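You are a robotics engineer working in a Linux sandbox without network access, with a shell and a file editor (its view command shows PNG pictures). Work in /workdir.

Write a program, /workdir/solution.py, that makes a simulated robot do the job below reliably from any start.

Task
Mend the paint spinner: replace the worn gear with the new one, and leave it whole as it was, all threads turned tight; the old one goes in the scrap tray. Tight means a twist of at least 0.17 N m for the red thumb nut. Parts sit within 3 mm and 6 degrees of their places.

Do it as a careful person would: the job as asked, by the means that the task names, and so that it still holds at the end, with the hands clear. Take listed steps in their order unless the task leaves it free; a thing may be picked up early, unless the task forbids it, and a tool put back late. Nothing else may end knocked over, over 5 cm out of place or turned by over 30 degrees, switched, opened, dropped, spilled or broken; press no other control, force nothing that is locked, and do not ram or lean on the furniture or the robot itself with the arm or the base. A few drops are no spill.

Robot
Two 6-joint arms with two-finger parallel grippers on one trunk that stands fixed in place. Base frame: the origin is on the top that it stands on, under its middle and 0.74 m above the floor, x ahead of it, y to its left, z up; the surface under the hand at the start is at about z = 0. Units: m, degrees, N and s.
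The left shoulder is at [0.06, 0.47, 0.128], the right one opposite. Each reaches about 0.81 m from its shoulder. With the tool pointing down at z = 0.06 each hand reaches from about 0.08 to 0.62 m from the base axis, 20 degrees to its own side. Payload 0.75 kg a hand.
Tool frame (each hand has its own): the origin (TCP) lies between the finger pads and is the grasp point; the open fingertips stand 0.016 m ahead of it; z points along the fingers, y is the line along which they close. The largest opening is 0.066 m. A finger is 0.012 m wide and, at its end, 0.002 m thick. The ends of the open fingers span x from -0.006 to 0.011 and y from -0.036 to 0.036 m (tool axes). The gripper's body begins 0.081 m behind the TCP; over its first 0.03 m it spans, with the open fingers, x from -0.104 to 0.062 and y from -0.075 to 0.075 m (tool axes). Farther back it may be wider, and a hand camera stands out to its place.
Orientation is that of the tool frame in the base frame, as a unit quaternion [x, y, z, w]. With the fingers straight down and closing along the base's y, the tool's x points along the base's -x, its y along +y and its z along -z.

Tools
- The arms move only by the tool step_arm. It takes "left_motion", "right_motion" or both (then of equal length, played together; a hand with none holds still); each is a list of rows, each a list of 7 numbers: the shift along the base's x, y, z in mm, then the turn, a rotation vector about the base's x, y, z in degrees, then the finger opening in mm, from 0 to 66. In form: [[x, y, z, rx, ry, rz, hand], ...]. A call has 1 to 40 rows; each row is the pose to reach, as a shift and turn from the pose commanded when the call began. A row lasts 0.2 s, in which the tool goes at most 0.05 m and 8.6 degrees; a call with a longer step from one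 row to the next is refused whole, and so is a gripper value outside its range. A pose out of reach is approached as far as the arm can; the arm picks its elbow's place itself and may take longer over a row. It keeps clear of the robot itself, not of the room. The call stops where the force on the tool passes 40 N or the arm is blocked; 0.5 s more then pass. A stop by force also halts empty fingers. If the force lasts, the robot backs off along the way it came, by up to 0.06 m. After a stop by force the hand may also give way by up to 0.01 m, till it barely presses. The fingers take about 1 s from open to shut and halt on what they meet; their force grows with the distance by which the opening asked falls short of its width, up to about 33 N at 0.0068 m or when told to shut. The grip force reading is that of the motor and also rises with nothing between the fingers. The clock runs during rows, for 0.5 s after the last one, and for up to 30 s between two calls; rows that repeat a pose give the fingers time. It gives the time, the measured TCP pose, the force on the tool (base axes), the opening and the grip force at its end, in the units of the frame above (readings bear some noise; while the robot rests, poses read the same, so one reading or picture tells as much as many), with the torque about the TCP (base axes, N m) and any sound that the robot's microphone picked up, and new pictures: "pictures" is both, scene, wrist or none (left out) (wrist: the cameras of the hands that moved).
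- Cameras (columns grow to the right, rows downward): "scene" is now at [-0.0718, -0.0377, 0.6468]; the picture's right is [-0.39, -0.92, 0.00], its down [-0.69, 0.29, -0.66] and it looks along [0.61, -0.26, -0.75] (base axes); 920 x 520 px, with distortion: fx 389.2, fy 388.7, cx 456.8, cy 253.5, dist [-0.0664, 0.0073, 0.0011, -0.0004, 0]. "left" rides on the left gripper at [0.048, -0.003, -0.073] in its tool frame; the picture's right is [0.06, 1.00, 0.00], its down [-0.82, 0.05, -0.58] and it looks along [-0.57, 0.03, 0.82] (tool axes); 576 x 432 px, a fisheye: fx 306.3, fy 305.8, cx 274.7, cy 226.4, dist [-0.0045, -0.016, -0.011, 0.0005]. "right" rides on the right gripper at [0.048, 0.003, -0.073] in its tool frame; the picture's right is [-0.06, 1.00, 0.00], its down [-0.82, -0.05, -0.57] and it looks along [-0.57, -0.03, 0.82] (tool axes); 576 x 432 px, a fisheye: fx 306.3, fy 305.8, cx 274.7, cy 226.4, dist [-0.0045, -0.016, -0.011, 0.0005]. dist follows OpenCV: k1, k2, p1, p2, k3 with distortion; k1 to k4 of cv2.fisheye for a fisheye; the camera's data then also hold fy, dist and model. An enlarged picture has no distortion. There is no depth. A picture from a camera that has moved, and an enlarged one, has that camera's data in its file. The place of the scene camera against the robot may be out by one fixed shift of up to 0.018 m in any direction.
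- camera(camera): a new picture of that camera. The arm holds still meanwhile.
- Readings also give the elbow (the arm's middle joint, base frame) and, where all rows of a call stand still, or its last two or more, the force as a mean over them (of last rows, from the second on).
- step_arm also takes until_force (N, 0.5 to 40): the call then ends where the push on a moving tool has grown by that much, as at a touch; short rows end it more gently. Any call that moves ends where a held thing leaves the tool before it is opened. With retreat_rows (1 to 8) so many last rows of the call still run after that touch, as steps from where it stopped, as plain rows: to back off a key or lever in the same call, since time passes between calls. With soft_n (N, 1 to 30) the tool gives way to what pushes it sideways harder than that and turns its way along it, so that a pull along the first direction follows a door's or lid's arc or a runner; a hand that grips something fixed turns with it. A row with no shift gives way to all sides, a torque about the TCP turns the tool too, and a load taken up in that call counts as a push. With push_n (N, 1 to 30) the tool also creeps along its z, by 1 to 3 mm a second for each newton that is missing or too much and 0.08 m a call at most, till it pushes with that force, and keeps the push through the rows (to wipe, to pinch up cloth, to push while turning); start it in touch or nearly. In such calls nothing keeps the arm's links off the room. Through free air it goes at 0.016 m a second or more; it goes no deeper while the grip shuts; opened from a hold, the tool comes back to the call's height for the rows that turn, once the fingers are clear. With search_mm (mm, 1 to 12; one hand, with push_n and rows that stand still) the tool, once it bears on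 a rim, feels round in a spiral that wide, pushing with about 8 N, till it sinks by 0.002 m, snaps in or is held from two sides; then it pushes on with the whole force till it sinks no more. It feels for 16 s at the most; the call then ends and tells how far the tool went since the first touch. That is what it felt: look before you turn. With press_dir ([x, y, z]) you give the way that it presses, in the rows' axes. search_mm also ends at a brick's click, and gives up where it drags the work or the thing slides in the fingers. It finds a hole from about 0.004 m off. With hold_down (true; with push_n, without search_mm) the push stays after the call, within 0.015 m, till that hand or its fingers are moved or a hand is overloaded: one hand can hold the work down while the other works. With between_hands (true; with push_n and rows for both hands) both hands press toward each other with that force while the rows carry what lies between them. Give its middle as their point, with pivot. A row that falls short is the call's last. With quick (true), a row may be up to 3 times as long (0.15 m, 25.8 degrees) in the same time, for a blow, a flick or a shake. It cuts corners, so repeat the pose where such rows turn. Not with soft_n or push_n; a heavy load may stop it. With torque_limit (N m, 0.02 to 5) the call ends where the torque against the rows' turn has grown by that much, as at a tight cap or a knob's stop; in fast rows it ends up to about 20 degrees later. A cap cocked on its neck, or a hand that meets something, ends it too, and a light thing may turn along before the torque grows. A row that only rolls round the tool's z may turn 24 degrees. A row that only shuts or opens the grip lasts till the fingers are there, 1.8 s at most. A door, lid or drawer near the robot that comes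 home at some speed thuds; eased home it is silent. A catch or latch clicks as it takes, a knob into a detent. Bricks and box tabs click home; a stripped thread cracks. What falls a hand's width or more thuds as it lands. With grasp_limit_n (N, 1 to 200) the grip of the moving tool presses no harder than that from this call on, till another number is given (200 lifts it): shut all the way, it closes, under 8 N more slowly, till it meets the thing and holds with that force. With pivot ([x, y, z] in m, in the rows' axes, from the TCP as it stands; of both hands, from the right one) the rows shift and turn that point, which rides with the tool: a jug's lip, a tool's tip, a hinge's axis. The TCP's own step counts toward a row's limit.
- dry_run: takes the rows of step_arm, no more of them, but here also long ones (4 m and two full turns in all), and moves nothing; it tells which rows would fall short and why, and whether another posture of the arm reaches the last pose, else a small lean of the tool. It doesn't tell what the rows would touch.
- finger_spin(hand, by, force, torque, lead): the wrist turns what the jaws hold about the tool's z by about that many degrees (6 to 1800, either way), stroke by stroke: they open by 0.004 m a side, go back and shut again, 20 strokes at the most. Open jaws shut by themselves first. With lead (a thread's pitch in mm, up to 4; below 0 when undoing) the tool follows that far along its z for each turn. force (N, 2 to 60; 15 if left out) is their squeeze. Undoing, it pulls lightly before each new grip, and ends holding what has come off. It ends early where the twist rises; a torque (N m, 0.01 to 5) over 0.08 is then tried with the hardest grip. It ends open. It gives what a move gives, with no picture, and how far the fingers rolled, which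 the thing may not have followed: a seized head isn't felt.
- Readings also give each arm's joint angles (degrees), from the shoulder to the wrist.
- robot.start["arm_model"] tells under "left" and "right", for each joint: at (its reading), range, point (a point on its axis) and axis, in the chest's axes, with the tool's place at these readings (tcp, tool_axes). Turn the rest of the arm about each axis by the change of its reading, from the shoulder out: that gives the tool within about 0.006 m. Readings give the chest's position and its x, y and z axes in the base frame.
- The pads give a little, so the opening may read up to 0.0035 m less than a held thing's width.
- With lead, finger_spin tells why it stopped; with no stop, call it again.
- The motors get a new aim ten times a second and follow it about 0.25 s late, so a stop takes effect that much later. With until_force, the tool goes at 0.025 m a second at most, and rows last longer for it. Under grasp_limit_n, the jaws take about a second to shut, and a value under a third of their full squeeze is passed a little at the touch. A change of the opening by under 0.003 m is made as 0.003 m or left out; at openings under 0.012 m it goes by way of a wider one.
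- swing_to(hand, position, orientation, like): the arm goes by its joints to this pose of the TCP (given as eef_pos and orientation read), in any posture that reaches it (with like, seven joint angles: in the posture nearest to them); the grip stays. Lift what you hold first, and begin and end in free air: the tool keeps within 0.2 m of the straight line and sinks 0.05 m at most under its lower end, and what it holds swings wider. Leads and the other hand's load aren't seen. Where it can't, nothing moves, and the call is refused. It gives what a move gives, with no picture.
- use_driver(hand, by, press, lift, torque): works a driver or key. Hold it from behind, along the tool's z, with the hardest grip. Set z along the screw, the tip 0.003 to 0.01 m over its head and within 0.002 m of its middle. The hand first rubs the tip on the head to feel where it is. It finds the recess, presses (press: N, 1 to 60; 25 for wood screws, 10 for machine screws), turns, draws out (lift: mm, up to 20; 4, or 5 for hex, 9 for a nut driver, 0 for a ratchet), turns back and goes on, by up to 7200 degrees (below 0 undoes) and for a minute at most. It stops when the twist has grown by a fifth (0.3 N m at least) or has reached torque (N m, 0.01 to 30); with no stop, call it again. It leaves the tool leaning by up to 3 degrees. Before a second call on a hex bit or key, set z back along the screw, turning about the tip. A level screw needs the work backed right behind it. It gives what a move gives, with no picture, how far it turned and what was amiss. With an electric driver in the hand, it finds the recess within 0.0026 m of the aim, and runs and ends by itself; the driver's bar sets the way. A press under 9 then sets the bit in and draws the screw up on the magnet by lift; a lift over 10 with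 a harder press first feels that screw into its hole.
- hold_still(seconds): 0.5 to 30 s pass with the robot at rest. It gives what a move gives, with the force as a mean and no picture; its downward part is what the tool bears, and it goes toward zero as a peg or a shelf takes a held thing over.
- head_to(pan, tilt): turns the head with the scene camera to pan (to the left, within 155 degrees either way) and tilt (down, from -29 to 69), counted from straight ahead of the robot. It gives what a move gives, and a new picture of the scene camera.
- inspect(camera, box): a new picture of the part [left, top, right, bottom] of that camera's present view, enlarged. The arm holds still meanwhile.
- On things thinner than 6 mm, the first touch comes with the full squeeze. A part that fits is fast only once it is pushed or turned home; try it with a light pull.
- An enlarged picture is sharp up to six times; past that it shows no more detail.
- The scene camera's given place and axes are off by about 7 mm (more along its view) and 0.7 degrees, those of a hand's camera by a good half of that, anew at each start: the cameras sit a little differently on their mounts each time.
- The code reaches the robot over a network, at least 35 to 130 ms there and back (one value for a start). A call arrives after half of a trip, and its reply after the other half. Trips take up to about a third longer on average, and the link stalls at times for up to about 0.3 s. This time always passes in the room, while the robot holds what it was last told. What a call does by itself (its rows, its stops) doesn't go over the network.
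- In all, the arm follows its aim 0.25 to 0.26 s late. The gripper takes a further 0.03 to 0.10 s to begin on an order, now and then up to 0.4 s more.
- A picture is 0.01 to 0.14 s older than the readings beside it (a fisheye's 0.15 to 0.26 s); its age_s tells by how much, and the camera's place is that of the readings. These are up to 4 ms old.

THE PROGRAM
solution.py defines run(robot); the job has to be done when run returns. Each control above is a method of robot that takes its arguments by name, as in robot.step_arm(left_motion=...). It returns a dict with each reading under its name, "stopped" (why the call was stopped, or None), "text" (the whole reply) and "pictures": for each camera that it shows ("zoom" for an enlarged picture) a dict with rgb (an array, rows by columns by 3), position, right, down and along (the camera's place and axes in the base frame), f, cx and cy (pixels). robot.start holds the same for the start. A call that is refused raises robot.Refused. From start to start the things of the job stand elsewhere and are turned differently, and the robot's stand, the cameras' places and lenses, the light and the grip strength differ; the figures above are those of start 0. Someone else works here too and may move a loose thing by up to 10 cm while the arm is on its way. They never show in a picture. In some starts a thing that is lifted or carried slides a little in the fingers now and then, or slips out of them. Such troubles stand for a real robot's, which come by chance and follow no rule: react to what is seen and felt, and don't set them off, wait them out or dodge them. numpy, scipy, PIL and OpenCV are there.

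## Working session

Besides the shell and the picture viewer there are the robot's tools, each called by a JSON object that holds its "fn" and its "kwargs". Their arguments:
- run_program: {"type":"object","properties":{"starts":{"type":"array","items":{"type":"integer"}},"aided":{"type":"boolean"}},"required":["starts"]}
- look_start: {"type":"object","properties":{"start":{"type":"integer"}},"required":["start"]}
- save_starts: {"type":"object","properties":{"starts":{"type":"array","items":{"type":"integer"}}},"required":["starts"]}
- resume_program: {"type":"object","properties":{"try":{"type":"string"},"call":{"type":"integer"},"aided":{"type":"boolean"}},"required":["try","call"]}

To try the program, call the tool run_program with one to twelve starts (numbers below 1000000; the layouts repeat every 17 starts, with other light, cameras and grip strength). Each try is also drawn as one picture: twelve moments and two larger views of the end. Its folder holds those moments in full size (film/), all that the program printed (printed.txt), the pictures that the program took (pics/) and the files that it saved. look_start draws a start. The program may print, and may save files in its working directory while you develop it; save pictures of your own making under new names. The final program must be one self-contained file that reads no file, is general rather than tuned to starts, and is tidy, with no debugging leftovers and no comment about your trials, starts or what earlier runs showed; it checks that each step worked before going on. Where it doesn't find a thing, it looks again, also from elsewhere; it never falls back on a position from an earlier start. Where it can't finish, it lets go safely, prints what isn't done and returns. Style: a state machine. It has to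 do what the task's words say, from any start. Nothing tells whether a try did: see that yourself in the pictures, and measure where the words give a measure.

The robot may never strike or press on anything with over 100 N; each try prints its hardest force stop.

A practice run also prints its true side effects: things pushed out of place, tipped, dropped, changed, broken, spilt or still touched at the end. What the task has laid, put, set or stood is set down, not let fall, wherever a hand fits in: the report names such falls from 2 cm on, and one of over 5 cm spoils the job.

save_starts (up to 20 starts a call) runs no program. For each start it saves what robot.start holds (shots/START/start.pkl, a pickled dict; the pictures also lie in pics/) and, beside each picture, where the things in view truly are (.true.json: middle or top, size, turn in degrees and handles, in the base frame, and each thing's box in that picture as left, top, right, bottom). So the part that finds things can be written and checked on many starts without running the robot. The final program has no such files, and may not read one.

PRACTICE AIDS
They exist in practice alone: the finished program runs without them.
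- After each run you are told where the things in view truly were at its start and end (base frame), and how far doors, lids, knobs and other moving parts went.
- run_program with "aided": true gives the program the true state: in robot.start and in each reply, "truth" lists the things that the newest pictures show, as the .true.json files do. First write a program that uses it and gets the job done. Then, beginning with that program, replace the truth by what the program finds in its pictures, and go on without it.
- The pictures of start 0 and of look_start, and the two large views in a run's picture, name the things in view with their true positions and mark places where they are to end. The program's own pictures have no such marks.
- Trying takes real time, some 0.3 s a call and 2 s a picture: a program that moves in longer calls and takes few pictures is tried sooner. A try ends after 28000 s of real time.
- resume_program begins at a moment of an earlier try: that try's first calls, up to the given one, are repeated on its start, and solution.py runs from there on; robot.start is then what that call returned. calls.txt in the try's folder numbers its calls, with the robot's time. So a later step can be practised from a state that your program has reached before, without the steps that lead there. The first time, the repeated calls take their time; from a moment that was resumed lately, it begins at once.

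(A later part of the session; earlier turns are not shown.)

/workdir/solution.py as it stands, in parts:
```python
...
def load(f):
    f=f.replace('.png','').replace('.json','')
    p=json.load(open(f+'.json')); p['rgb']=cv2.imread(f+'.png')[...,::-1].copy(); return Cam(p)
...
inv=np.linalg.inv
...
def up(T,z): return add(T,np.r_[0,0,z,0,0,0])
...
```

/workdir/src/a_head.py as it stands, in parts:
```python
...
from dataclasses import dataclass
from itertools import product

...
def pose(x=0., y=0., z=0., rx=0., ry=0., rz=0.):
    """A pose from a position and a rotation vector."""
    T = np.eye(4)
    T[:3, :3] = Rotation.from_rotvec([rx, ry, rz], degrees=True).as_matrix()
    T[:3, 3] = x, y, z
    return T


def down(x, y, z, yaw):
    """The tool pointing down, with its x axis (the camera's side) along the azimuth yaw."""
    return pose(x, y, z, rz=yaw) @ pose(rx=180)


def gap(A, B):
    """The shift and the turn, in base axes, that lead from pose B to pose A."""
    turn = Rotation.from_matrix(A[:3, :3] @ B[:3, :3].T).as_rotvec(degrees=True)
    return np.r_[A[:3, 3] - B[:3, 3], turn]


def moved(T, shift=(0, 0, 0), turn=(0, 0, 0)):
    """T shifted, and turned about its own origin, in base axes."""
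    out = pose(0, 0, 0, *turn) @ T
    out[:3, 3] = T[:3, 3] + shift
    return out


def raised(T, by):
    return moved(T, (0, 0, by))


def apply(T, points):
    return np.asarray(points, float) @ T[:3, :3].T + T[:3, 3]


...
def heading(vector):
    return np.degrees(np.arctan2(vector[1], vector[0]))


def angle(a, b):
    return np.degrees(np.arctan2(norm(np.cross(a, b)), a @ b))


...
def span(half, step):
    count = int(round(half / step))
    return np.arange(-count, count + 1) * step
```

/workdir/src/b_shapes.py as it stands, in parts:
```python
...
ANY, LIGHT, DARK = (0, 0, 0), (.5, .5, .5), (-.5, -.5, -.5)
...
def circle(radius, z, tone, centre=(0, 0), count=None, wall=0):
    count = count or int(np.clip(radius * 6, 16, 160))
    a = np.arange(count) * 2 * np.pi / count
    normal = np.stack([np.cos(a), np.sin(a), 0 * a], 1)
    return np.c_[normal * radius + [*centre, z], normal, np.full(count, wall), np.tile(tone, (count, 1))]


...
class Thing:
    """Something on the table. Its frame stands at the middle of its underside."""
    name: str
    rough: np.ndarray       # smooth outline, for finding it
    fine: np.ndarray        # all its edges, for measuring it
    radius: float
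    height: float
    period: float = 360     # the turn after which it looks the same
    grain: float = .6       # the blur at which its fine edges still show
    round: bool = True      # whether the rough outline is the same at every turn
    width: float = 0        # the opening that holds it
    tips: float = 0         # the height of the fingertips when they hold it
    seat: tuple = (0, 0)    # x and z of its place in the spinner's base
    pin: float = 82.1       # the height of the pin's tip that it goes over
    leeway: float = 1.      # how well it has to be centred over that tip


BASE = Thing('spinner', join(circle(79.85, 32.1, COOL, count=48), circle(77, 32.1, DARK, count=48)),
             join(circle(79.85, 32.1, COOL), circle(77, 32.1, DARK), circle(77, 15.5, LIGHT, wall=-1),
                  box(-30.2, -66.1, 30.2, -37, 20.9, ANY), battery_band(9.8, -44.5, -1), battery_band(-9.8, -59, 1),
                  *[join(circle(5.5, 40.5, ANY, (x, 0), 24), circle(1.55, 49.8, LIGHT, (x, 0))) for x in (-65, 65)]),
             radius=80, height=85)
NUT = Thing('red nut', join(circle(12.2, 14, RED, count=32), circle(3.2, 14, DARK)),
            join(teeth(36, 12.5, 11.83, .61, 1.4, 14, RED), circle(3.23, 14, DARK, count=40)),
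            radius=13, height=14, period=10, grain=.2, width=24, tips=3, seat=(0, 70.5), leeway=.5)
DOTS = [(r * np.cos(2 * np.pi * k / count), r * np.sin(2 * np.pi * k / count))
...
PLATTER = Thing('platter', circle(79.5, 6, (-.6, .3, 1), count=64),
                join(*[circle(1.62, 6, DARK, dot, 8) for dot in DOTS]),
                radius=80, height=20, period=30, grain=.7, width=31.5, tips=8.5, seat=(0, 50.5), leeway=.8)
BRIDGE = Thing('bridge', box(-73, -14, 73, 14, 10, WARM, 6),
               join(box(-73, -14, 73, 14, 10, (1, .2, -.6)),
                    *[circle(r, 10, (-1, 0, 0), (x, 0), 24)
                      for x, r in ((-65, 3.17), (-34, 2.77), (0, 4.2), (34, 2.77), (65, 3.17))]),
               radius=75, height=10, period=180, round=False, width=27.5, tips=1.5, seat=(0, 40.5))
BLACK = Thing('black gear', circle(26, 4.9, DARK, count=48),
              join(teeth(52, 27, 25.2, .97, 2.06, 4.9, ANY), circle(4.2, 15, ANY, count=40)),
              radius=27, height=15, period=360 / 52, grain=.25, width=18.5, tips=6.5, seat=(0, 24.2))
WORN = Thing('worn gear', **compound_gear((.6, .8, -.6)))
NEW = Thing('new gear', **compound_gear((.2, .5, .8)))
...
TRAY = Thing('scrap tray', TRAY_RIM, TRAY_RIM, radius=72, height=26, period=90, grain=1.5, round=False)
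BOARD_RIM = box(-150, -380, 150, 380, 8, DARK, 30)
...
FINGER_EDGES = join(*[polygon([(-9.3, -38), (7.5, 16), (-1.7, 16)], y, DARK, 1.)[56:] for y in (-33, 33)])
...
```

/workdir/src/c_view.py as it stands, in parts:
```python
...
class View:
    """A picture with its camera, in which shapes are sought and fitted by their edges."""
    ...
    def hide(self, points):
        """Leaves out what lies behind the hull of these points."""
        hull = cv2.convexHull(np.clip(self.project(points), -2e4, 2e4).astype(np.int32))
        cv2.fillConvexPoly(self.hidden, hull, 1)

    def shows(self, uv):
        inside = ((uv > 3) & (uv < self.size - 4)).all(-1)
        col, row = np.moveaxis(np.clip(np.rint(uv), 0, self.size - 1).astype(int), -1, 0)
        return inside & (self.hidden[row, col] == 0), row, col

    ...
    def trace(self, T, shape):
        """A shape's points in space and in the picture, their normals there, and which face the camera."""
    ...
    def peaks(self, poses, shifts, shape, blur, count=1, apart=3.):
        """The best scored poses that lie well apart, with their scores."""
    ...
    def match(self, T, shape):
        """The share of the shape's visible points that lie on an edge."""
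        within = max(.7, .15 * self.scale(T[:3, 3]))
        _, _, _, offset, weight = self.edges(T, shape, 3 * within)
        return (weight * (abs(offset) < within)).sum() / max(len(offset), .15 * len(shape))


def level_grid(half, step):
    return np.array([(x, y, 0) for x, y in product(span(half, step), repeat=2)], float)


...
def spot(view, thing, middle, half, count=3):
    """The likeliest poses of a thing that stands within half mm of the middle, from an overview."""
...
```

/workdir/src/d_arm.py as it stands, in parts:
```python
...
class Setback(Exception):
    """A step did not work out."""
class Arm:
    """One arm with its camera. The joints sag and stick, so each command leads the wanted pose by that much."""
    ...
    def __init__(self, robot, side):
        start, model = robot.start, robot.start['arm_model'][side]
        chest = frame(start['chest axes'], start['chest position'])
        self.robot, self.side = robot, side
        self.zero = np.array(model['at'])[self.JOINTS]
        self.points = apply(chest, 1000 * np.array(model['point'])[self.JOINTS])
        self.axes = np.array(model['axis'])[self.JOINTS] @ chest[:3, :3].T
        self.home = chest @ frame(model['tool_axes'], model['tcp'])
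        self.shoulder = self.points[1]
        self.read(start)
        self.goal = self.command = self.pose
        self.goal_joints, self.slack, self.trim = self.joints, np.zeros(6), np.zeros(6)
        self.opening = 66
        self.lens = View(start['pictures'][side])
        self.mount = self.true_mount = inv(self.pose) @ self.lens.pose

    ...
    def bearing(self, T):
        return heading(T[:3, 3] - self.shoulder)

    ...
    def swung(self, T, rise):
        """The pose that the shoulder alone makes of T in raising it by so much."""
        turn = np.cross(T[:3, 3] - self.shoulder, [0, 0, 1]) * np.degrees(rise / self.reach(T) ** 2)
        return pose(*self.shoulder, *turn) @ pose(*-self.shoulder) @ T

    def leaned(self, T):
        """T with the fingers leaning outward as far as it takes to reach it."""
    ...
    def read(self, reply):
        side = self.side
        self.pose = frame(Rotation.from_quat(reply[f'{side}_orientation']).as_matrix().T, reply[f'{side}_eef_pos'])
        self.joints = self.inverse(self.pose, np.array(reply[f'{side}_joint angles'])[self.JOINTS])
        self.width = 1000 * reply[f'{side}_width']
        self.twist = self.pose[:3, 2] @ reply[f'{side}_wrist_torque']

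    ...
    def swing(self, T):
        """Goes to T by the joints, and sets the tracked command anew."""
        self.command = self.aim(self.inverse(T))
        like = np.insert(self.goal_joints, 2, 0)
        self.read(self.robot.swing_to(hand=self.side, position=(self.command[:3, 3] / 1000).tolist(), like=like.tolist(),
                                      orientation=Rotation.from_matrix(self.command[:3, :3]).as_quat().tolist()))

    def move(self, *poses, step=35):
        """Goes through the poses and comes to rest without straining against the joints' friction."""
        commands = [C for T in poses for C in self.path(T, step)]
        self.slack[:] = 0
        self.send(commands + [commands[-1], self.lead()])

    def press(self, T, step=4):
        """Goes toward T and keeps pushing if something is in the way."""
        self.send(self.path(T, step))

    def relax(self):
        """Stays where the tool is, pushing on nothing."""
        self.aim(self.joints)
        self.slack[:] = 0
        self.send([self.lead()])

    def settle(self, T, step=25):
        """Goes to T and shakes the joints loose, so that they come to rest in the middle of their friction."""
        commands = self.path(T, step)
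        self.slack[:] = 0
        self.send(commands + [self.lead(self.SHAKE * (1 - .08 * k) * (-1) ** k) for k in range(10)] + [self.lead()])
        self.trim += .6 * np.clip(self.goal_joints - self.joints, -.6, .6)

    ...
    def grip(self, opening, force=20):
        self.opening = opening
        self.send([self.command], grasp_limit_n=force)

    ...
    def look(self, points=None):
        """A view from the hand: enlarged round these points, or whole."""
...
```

```bash
cd /workdir; python3 - <<'E'
p='src/a_head.py'; s=open(p).read()
s=s.replace("from itertools import product","from enum import Enum, auto\nfrom itertools import product")
s=s.replace('''def angle(a, b):''','''def facing(T, yaw):
    """T turned about its own z, which points up, until its x has this heading."""
    return T @ pose(rz=yaw - heading(T[:3, 0]))


def angle(a, b):''')
open(p,'w').write(s)
p='src/b_shapes.py'; s=open(p).read()
s=s.replace("""    seat: tuple = (0, 0) ""","""    aside: float = 2.5      # its place along the tool's x when it is held
    seat: tuple = (0, 0) """)
s=s.replace("width=24, tips=3, seat","width=24, tips=3, aside=0, seat")
s=s.replace("""    leeway: float = 1.      # how well it has to be centred over that tip
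""","""    leeway: float = 1.      # how well it has to be centred over that tip

    def hull(self, T, margin=0.):
        \"\"\"Points that enclose it at the pose T.\"\"\"
        rim = circle(self.radius, 0, ANY, count=24) if self.round else self.rough
        rim = rim[:, :2] + margin * rim[:, 3:5]
        return apply(T, [(x, y, z) for x, y in rim for z in (0, self.rough[0, 2])])
""")
open(p,'w').write(s)
E
cat > src/e_job.py <<'E'

# ------------------------------------------------------------------------------------------ job

class State(Enum):
    SURVEY = auto()
    CALIBRATE = auto()
    DRAW_NEAR = auto()
    UNSCREW = auto()
    PICK = auto()
    PARK = auto()
    SCRAP = auto()
    FIT = auto()
    SCREW_ON = auto()
    TIGHTEN = auto()
    PUT_BACK = auto()
    LEAVE = auto()
    DONE = auto()


class Job:
    """The state machine. Each state is a method that checks its own result and returns the next state."""

    WORK_REACH = 515    # the farthest from the shoulder that the hand works upright over the spinner
    STROKE = 160        # how far the last joint turns either way on the nut
    THREAD = 6          # the length of the nut's thread, with a pitch of 1
    POLE = (-40, 0)     # the robot's own neck

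    def __init__(self, robot):
        self.robot, self.arm = robot, Arm(robot, 'right')
        self.plan = [(NUT, State.PARK), (PLATTER, State.PARK), (BRIDGE, State.PARK), (BLACK, State.PARK),
                     (WORN, State.SCRAP), (NEW, State.FIT), (BLACK, State.FIT), (BRIDGE, State.FIT),
                     (PLATTER, State.FIT), (NUT, State.FIT)]
        self.mounted = [WORN, BLACK, BRIDGE, PLATTER, NUT]
        self.place = {}             # where each loose thing was last seen
        self.held = None            # the thing in the hand
        self.hold = None            # its pose in the tool's frame
        self.board = None
        self.origin = None          # where the spinner stood, if it has been drawn away from there
        self.scene_shift = np.zeros(3)
        self.clear = 135            # the height at which the tool travels

    def run(self):
        state, setbacks = State.SURVEY, 0
        while state is not State.DONE:
            try:
                state = getattr(self, state.name.lower())()
            except (Setback, self.robot.Refused) as setback:
                setbacks += 1
                print(f'{state.name}: {setback}')
                if setbacks > 12:
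                    return self.give_up(state)
                state = self.recover(state)
        print('The spinner is mended.')

    # states

    def survey(self):
        """Gets both arms out of the way and finds the things from the head."""
        Arm(self.robot, 'left').swing(down(250, 330, 220, 150))
        self.arm.swing(self.rest())
        for pan, tilt in (-15, 60), (-35, 55), (5, 55):
            view = View(self.robot.head_to(pan=pan, tilt=tilt)['pictures']['scene'])
            found = {thing: spot(view, thing, pose(330, -150, z), 300) for thing, z in ((PLATTER, 58), (NEW, 8), (TRAY, 8))}
            (self.board, score), = view.peaks([pose(340, -70, rz=a) for a in span(8, 1)], level_grid(140, 4), BOARD_RIM, 3)
            if all(found.values()) and score > .4:
                self.place = {thing: poses[0] for thing, poses in found.items()}
                return State.CALIBRATE
        raise Setback('the things are not all in sight')

    def calibrate(self):
        """Finds how the camera sits on the hand, from the platter at three rolls and from the fingers."""
        arm, expected, sights = self.arm, self.place[PLATTER], []
        platter = self.find(PLATTER)
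        for roll in -120, 120, 0:
            arm.roll(roll)
            arm.relax()
            view = arm.look(PLATTER.hull(platter))
            sights.append((arm.pose, inv(view.pose) @ self.measure(PLATTER, platter, view)))
        mount = arm.true_mount

        def misses(v):
            return np.concatenate([v[:6] / np.repeat([4, .6], 3)] +
                                  [gap(tool @ pose(*v[:6]) @ mount @ seen, platter @ pose(*v[6:])) / np.repeat([.15, .06], 3)
                                   for tool, seen in sights])

        arm.true_mount = pose(*least_squares(misses, np.zeros(12)).x[:6]) @ mount
        view = arm.look(apply(arm.pose, [(0, -42, 16), (0, 42, 16)]))
        view.hidden[:] = 0
        (fingers, _), = view.peaks([arm.pose @ pose(rx=90)], span(10, .5)[:, None] * arm.pose[:3, 2], FINGER_EDGES, .5)
        fingers = view.fit(fingers, FINGER_EDGES, [.1, 3, .1, .02, .02, .02])
        arm.true_mount = pose(z=-(inv(arm.pose) @ fingers)[2, 3]) @ arm.true_mount
        shift = (self.find_spinner() - expected)[:3, 3] * [1, 1, 0]
        if norm(shift) < 40:
            self.scene_shift = shift
            self.board, self.place[NEW], self.place[TRAY] = (moved(T, shift) for T in (self.board, self.place[NEW], self.place[TRAY]))
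        return State.DRAW_NEAR

    def draw_near(self):
        """Slides the spinner over the board to where the hand can work on it upright."""
        here = self.find_spinner()
        if self.arm.reach(here) <= self.WORK_REACH:
            return State.UNSCREW
        if self.origin is None:
            self.origin = here[:2, 3]
        places = here[:2, 3] + level_grid(200, 5)[:, :2]
        room = [self.over_board(places) - 10, self.WORK_REACH + 70 - norm(places - self.arm.shoulder[:2], axis=1)]
        for thing, share in product((NEW, TRAY), (.5, 1)):
            between = here[:2, 3] + share * (places - here[:2, 3])
            room.append(norm(between - self.place[thing][:2, 3], axis=1) - thing.radius - 25)
        self.slide(places[np.argmax(np.minimum(np.min(room, 0), 95) - .05 * norm(places - here[:2, 3], axis=1))])
        return State.DRAW_NEAR

    def unscrew(self):
        """Turns the nut back, stroke by stroke, until it rests loose on the spindle."""
        arm = self.arm
        self.find_spinner()
        self.reach_for(NUT, self.grasp_pose(NUT, self.seat(NUT), roll=self.STROKE), .8)
        rise = self.nut_rise()
        for _ in range(12):
            self.close_on(NUT, 25)
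            arm.roll(-self.STROKE, -self.STROKE / 180)
            arm.grip(NUT.width + 10)
            arm.roll(self.STROKE if rise < self.THREAD - .6 else 0)
            if rise >= self.THREAD - .6:
                self.rise()
                return State.PICK
            rise = self.nut_rise()
        raise Setback('the nut does not come loose')

    def pick(self):
        """Takes the next part off the spinner or from the table."""
        (thing, then), arm = self.plan[0], self.arm
        if thing in self.mounted:
            self.find_spinner()
            self.place[thing] = self.seat(thing)
        self.reach_for(thing, self.grasp_pose(thing, self.find(thing)), 1.2)
        self.close_on(thing)
        self.held, self.hold = thing, inv(arm.pose) @ self.place[thing]
        self.rise(5 if thing in self.mounted else 12)
        if thing in self.mounted:
            self.mounted.remove(thing)
        self.check_hold()
        if thing is PLATTER and BASE not in self.place:
            self.place[BASE] = self.place[PLATTER] @ pose(z=-PLATTER.seat[1])
        return then

    def park(self):
        """Lays the part on a free spot."""
        thing = self.held
        self.lay_down(self.free_place(thing))
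        self.measure(thing, self.place[thing])
        return self.next_part()

    def scrap(self):
        """Lays the worn gear in the middle of the tray."""
        self.lay_down(self.find(TRAY)[:3, 3] + [0, 0, 4])
        gear, tray = (self.measure(thing, self.place[thing]) for thing in (WORN, TRAY))
        if abs((inv(tray) @ gear)[:2, 3]).max() > 32:
            raise Setback('the worn gear is not in the tray')
        return self.next_part()

    def fit(self):
        """Threads the part over its pin and takes it down to its seat."""
        thing, arm = self.held, self.arm
        depth = thing.pin - thing.seat[1]

        def entry():
            self.check_hold()
            if thing is not PLATTER:
                self.measure(self.marker, self.place[self.marker])
            return self.seat(thing) @ pose(z=depth) @ inv(self.hold)

        if thing is PLATTER:
            self.travel(self.seat(thing) @ inv(self.hold))
        else:
            self.find_spinner()
        tip = self.home_in(entry(), entry, 8, thing.leeway, 0 if thing.round else thing.radius)
        arm.press(arm.swung(arm.goal, tip[2, 3] - 7 - arm.pose[2, 3]))
        if arm.pose[2, 3] > tip[2, 3] - 3:
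            raise Setback(f'the {thing.name} missed its pin')
        if thing is NUT:
            return State.SCREW_ON
        seated = self.seat(thing) @ inv(self.hold)
        for push in 5, 9, 13:
            arm.press(raised(seated, -push))
            if arm.pose[2, 3] < seated[2, 3] + 1:
                break
        if abs(arm.pose[2, 3] - seated[2, 3]) > 3:
            raise Setback(f'the {thing.name} does not come down on its seat')
        self.let_go()
        if thing is not PLATTER:
            self.measure(BASE, self.place[BASE])
        seat = self.seat(thing)
        off = inv(seat) @ self.measure(thing, seat)
        if norm(off[:3, 3]) > 2.5 or angle(off[:3, 2], np.eye(3)[2]) > 4:
            raise Setback(f'the {thing.name} does not sit right')
        self.mounted.append(thing)
        return self.next_part()

    def screw_on(self):
        return State.DONE

    # the spinner

    @property
    def marker(self):
        """The thing that shows where the spinner is."""
        return PLATTER if PLATTER in self.mounted else BASE

    def find_spinner(self):
        T = self.find(self.marker)
        self.clear = T[2, 3] - self.marker.seat[1] + 127
        return T

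    def seat(self, thing):
        """The thing's place in the spinner."""
        T = self.place[self.marker] @ pose(thing.seat[0], 0, thing.seat[1] - self.marker.seat[1])
        if thing in (PLATTER, NUT):
            T = facing(T, self.arm.bearing(T) + 180 + (self.STROKE if thing is self.held is NUT else 0))
        return T

    def nut_rise(self):
        """How far the nut stands above the platter's hub."""
        platter = self.measure(PLATTER, self.place[PLATTER])
        return (inv(platter) @ self.measure(NUT, self.place[NUT]))[2, 3] - PLATTER.height

    def slide(self, to):
        """Slides the whole spinner by the platter's hub."""
        arm, here = self.arm, self.place[PLATTER]
        shift = np.r_[to - here[:2, 3], 0]
        far = max(here, moved(here, shift), key=arm.reach)
        self.reach_for(PLATTER, raised(self.grasp_pose(PLATTER, far, roll=0), 2) @ inv(far) @ far if far is here else
                       moved(raised(self.grasp_pose(PLATTER, far, roll=0), 2), -shift), 1.5)
        self.close_on(PLATTER, 25)
        arm.move(moved(arm.goal, np.r_[to - self.place[PLATTER][:2, 3], 0]), step=8)
        self.place[PLATTER] = moved(here, shift)
        self.let_go()

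    # finding

    def measure(self, thing, guess, view=None, spread=8):
        """Measures a thing near the guess with the hand's camera, and notes its place."""
        view = view or self.arm.look(thing.hull(guess, spread))
        if self.held not in (None, thing):
            view.hide(self.held.hull(self.arm.pose @ self.hold, 2))
        T = locate(view, thing, guess, spread, 180 if spread > 8 or thing.period < 45 else 8)
        if T is None:
            raise Setback(f'the {thing.name} is not where it should be')
        self.place[thing] = T
        return T

    def find(self, thing):
        """Brings the hand over a thing and measures it, looking around for it if need be."""
        for guess in self.guesses(thing):
            self.travel(self.grasp_pose(thing, guess))
            try:
                return self.measure(thing, guess, spread=30)
            except Setback:
                continue
        raise Setback(f'the {thing.name} is nowhere to be seen')

    def guesses(self, thing):
        """Where the thing may be: its last place, then what the head sees, then what the hand sees from high up."""
        arm, last = self.arm, self.place[thing]
        yield last
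        level = pose(*last[:3, 3], rz=heading(last[:3, 0]))
        arm.move(self.rest())
        x, y = last[:2, 3] - self.POLE
        view = View(self.robot.head_to(pan=heading([x, y]), tilt=min(65, heading([np.hypot(x, y), 650])))['pictures']['scene'])
        view.pose = moved(view.pose, self.scene_shift)
        yield from spot(view, thing, level, 160)
        for yaw in arm.bearing(last) + np.array([180, 90, 270]):
            arm.move(arm.leaned(down(*last[:2, 3], 230, yaw) @ pose(x=110)))
            yield from spot(arm.look(), thing, level, 160, count=2)

    def over_board(self, places):
        """How far inside the board's rim these places lie."""
        local = apply(inv(self.board), np.c_[places, np.zeros(len(places))])
        return (abs(BOARD_RIM[:, :2]).max(0) - abs(local[:, :2])).min(1)

    def free_place(self, thing):
        """A flat spot near the spinner with room for the thing and the fingers."""
        spinner = self.place[self.marker][:2, 3]
        places = level_grid(400, 10)[:, :2] + [250, -150]
        reach, inside = norm(places - self.arm.shoulder[:2], axis=1), self.over_board(places)
        room = [reach - 200, 510 - reach, places[:, 0] - thing.radius + 20, 490 - thing.radius - places[:, 0],
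                norm(places - self.POLE, axis=1) - 150, abs(inside) - thing.radius + 15]
        room += [norm(places - T[:2, 3], axis=1) - other.radius - thing.radius for other, T in self.place.items()
                 if other is not thing]
        best = np.argmax(np.minimum(np.min(room, 0), 40) - .03 * norm(places - spinner, axis=1))
        return np.r_[places[best], self.clear - 127 - (0 if inside[best] > 0 else 8)]

    # handling

    def rest(self):
        return down(*self.arm.shoulder[:2] + [230, 10], 230, 180)

    def grasp_pose(self, thing, T, roll=None):
        """The tool's pose that holds the thing at T: along the thing's x, or with the last joint at this roll."""
        arm = self.arm
        pads = T @ pose(z=thing.tips + 4)
        far = arm.reach(T) > self.WORK_REACH + 15
        if roll is not None or thing.period < 180 and (far or thing not in self.mounted):
            pads = facing(pads, arm.bearing(T) + 180 - (roll or 0))
        pads = raised(arm.leaned(raised(pads @ pose(rx=180), 30)), -30)
        return pads @ pose(-thing.aside, 0, -12)

    def above(self, T):
        return self.arm.leaned(T @ pose(z=min(0, T[2, 3] - self.clear)))

    def rise(self, step=20):
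        goal = self.arm.goal
        if goal[2, 3] < self.clear - 10:
            self.arm.move(self.arm.leaned(raised(goal, self.clear - goal[2, 3])), step=step)

    def travel(self, T):
        """Goes over everything to a pose above T."""
        self.rise()
        self.arm.move(self.above(T))

    def home_in(self, T, look_again, height, leeway, lever=0):
        """Comes to rest where the shoulder alone will lower the tool into T, which look_again measures anew."""
        arm = self.arm

        def miss():
            off = gap(T, arm.swung(arm.pose, T[2, 3] - arm.pose[2, 3]))
            return max(norm(off[:2]) + lever * np.radians(abs(off[5])) / 2, norm(off[3:5]) * leeway)

        for attempt in range(16):
            arm.settle(arm.swung(T, height))
            enough = leeway * (1 + attempt / 15)
            if attempt == 0 or miss() < enough:
                T = look_again()
                if miss() < enough:
                    return T
        raise Setback('the hand does not come to rest on its mark')

    def reach_for(self, thing, G, leeway):
        """Brings the open fingers round the thing, into the pose G."""
        arm = self.arm
        if thing not in self.place:
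            self.place[thing] = self.seat(thing)
        offset = inv(self.place[thing]) @ G
        arm.opening = thing.width + 22
        self.travel(G)
        G = self.home_in(G, lambda: self.measure(thing, self.place[thing]) @ offset, thing.height - thing.tips + 6, leeway)
        for _ in range(3):
            if arm.pose[2, 3] > G[2, 3] + 1 and arm.pose[2, 3] < arm.goal[2, 3] + 5:
                arm.press(arm.swung(arm.goal, G[2, 3] + .5 - arm.pose[2, 3]), step=6)
        if arm.pose[2, 3] > G[2, 3] + 3:
            raise Setback(f'the fingers do not get round the {thing.name}')
        arm.relax()

    def close_on(self, thing, force=20):
        self.arm.grip(0, force)
        if not -3 < self.arm.width - thing.width < 2:
            raise Setback(f'the fingers have not got the {thing.name}')

    def check_hold(self):
        """Measures how the thing sits in the fingers."""
        thing, arm = self.held, self.arm
        if abs(arm.width - thing.width) > 4:
            raise Setback(f'the {thing.name} has slipped')
        last = self.place[thing]
        T = self.measure(thing, arm.pose @ self.hold)
        self.place[thing], self.hold = last, inv(arm.pose) @ T

    def lay_down(self, point):
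        """Carries the held thing to this point and lowers it until it is borne."""
        thing, arm = self.held, self.arm
        spot_pose = pose(*point, rz=heading((arm.pose @ self.hold)[:3, 0]))
        self.travel(spot_pose @ inv(self.hold))
        self.check_hold()
        T = spot_pose @ inv(self.hold)
        arm.move(raised(T, 9))
        for height in range(5, -22, -3):
            before = arm.pose[2, 3]
            arm.press(raised(T, height))
            if before - arm.pose[2, 3] < 1.3 and arm.pose[2, 3] - arm.goal[2, 3] > 3.5:
                return self.let_go()
        raise Setback(f'nothing bears the {thing.name}')

    def let_go(self):
        arm = self.arm
        arm.relax()
        if self.held:
            self.place[self.held], self.held = arm.pose @ self.hold, None
        arm.grip(min(66, arm.width + 22))
        self.rise()

    def next_part(self):
        self.plan.pop(0)
        return State.PICK

    # setbacks

    def recover(self, state):
        """Gets the hand clear, and tells which state to go on with."""
        if self.held and self.arm.width > self.held.width - 4:
            self.rise(5)
            return self.plan[0][1]
        self.held = None
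        self.let_go()
        return State.PICK if state in (State.PARK, State.SCRAP, State.FIT, State.SCREW_ON) else state

    def give_up(self, state):
        print('Not done: ' + state.name)


def run(robot):
    Job(robot).run()
E
cat > src/z_dev.py <<'E'


# ======================= dev only =======================
import pickle, os, time, io, json
np.set_printoptions(precision=2, suppress=True, linewidth=200)
CFG = json.load(open('/workdir/dev.json'))
THINGS = {t.name: t for t in (BASE, NUT, PLATTER, BRIDGE, BLACK, WORN, NEW, TRAY)}
T0 = time.time()
class Spy:
    def __init__(s, robot, start=None, n=0):
        s.r = robot; s.start = start or robot.start; s.n = n; s.Refused = robot.Refused; s.last = s.start; s.truth = {}
    def __getattr__(s, name):
        def f(**kw):
            s.n += 1
            r = getattr(s.r, name)(**kw)
            if 'clock' in r and 'right_width' in r: s.last = r
            for t in r.get('truth') or []: s.truth[t['name']] = t
            odd = [l for l in r['text'].split('\n') if l.split(':')[0] not in r and l.strip()] if name in ('step_arm', 'swing_to') else []
            snd = {k: v for k, v in r.items() if 'sound' in k or 'hear' in k}
            if r.get('stopped') or odd or snd: log('!!', name, r.get('stopped'), odd[:3], snd)
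            return r
        return f
SPY = None
def log(*a): print(f'[{SPY.n} {SPY.last["clock"]:.0f}s]', *a, flush=True)
def desc(T): return 'None' if T is None else '%s tilt %s yaw %.1f' % (T[:3, 3].round(1), (T[:2, 2] * 57.3).round(1), heading(T[:3, 0]))
def draw(v, T, M):
    im = v.rgb[..., ::-1].copy(); im[v.hidden > 0] = im[v.hidden > 0] // 2 + np.uint8([60, 0, 60])
    _, u, n, ok = v.trace(T, M); ok &= v.shows(u)[0]
    for p in u[ok]: cv2.circle(im, tuple(int(x) for x in p * 16), 16, (0, 255, 0), -1, cv2.LINE_AA, 4)
    return im
_locate = locate
def locate(view, thing, guess, spread, swivel=180, least=.5):
    t = time.process_time(); T = _locate(view, thing, guess, spread, swivel, 0)
    m = 0 if T is None else view.match(T, thing.fine)
    log('  see', thing.name, 'm %.2f' % m, desc(T), 'd', None if T is None else (T - guess)[:3, 3].round(1), '%.1fs' % (time.process_time() - t))
    tag = f'v{SPY.n:04d}_{thing.name.split()[0]}'
    cv2.imwrite(tag + '.jpg', draw(view, guess if T is None else T, thing.fine))
    pickle.dump(({k: v for k, v in view.__dict__.items() if k not in ('log', 'rgb', 'hidden')}, np.packbits(view.hidden), thing.name, guess, spread, swivel, T), open(tag + '.pkl', 'wb'))
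    return T if m >= least else None
def traced(cls, name, after):
    f = getattr(cls, name)
    def g(self, *a, **k):
        try: return f(self, *a, **k)
        finally: after(self, *a, **k)
    setattr(cls, name, g)
def armlog(tag):
    def g(arm, *a, **k):
        r = SPY.last
        log('   ', tag, arm.pose[:3, 3].round(1), 'e', gap(arm.pose, arm.goal), 'w %.1f' % arm.width, 'F', r['right_ft_force'], *(['q7 %.1f lag %.2f tw %.2f' % (arm.joints[5], arm.goal_joints[5] - arm.joints[5], arm.twist)] if tag in ('roll', 'grip') else []))
    return g
for _n in ('settle', 'press', 'roll', 'grip', 'move'): traced(Arm, _n, armlog(_n))
traced(Job, 'check_hold', lambda j: log('  hold', desc(j.hold @ pose(rx=180))))
traced(Job, 'calibrate', lambda j: log('  mount', gap(j.arm.true_mount @ inv(j.arm.mount), np.eye(4)), 'scene', j.scene_shift, 'board', desc(j.board)))
class Pk(pickle.Pickler):
    def persistent_id(s, o):
        if isinstance(o, Thing): return ('T', o.name)
        if isinstance(o, State): return ('S', o.name)
        if isinstance(o, Spy): return ('R', '')
class Un(pickle.Unpickler):
    def persistent_load(s, p): return THINGS[p[1]] if p[0] == 'T' else State[p[1]] if p[0] == 'S' else SPY
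def save(job, state):
    arm = dict(job.arm.__dict__); arm['lens'] = dict(job.arm.lens.__dict__, log=None, rgb=None, hidden=None)
    Pk(open(f'ck{SPY.n:04d}.pkl', 'wb')).dump((dict(job.__dict__, arm=None), arm, state, SPY.n))
for _s in State:
    def _wrap(s):
        f = getattr(Job, s.name.lower(), None)
        def g(job):
            log('STATE', s.name, job.plan[0][0].name if job.plan else '', 'real %.0f' % (time.time() - T0)); save(job, s)
            if [s.name, len(job.plan)] == CFG.get('stop'): return State.DONE
            return f(job)
        if f: setattr(Job, s.name.lower(), g)
    _wrap(_s)
def run(robot):
    global SPY
    SPY = Spy(robot)
    if CFG.get('resume'):
        d, a, state, SPY.n = Un(open(CFG['resume'], 'rb')).load()
        job = Job.__new__(Job); job.__dict__.update(d); job.arm = Arm.__new__(Arm); job.arm.__dict__.update(a)
        job.arm.lens = View.__new__(View); job.arm.lens.__dict__.update(a['lens']); job.__dict__.update(CFG.get('set', {}))
        job.arm.read(SPY.hold_still(seconds=.5))
        if CFG.get('script'): return exec(open(CFG['script']).read(), globals(), dict(job=job, arm=job.arm))
        first = Job.survey; Job.survey = lambda j: state
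        return job.run()
    Job(SPY).run()
E
cat > build.sh <<'E'
#!/bin/bash
# build.sh dev '{json}' | final
cd /workdir
cat src/a_head.py src/b_shapes.py src/c_view.py src/d_arm.py src/e_job.py > solution.py
if [ "$1" = dev ]; then cat src/z_dev.py >> solution.py; echo "${2:-{\}}" > dev.json; fi
python3 -c "import ast;ast.parse(open('solution.py').read())" && wc -l solution.py && cat dev.json
E
chmod +x build.sh; ./build.sh dev '{"stop":["UNSCREW",10]}'; python3 -c "
import solution"; python3 -m pyflakes solution.py 2>/dev/null | head
```

```text
1041 solution.py
{"stop":["UNSCREW",10]}
```

```bash
cd /workdir; python3 - <<'E'
p='src/e_job.py'; s=open(p).read()
a=s.index("        self.reach_for(PLATTER, raised(self.grasp_pose(PLATTER, far"); b=s.index("        self.close_on(PLATTER, 25)")
s=s[:a]+"        self.reach_for(PLATTER, moved(self.grasp_pose(PLATTER, far, roll=0), (here - far)[:3, 3] + [0, 0, 2]), 1.5)\n"+s[b:]
open(p,'w').write(s)
E
./build.sh dev '{"stop":["UNSCREW",10]}'
```

```text
1040 solution.py
{"stop":["UNSCREW",10]}
```

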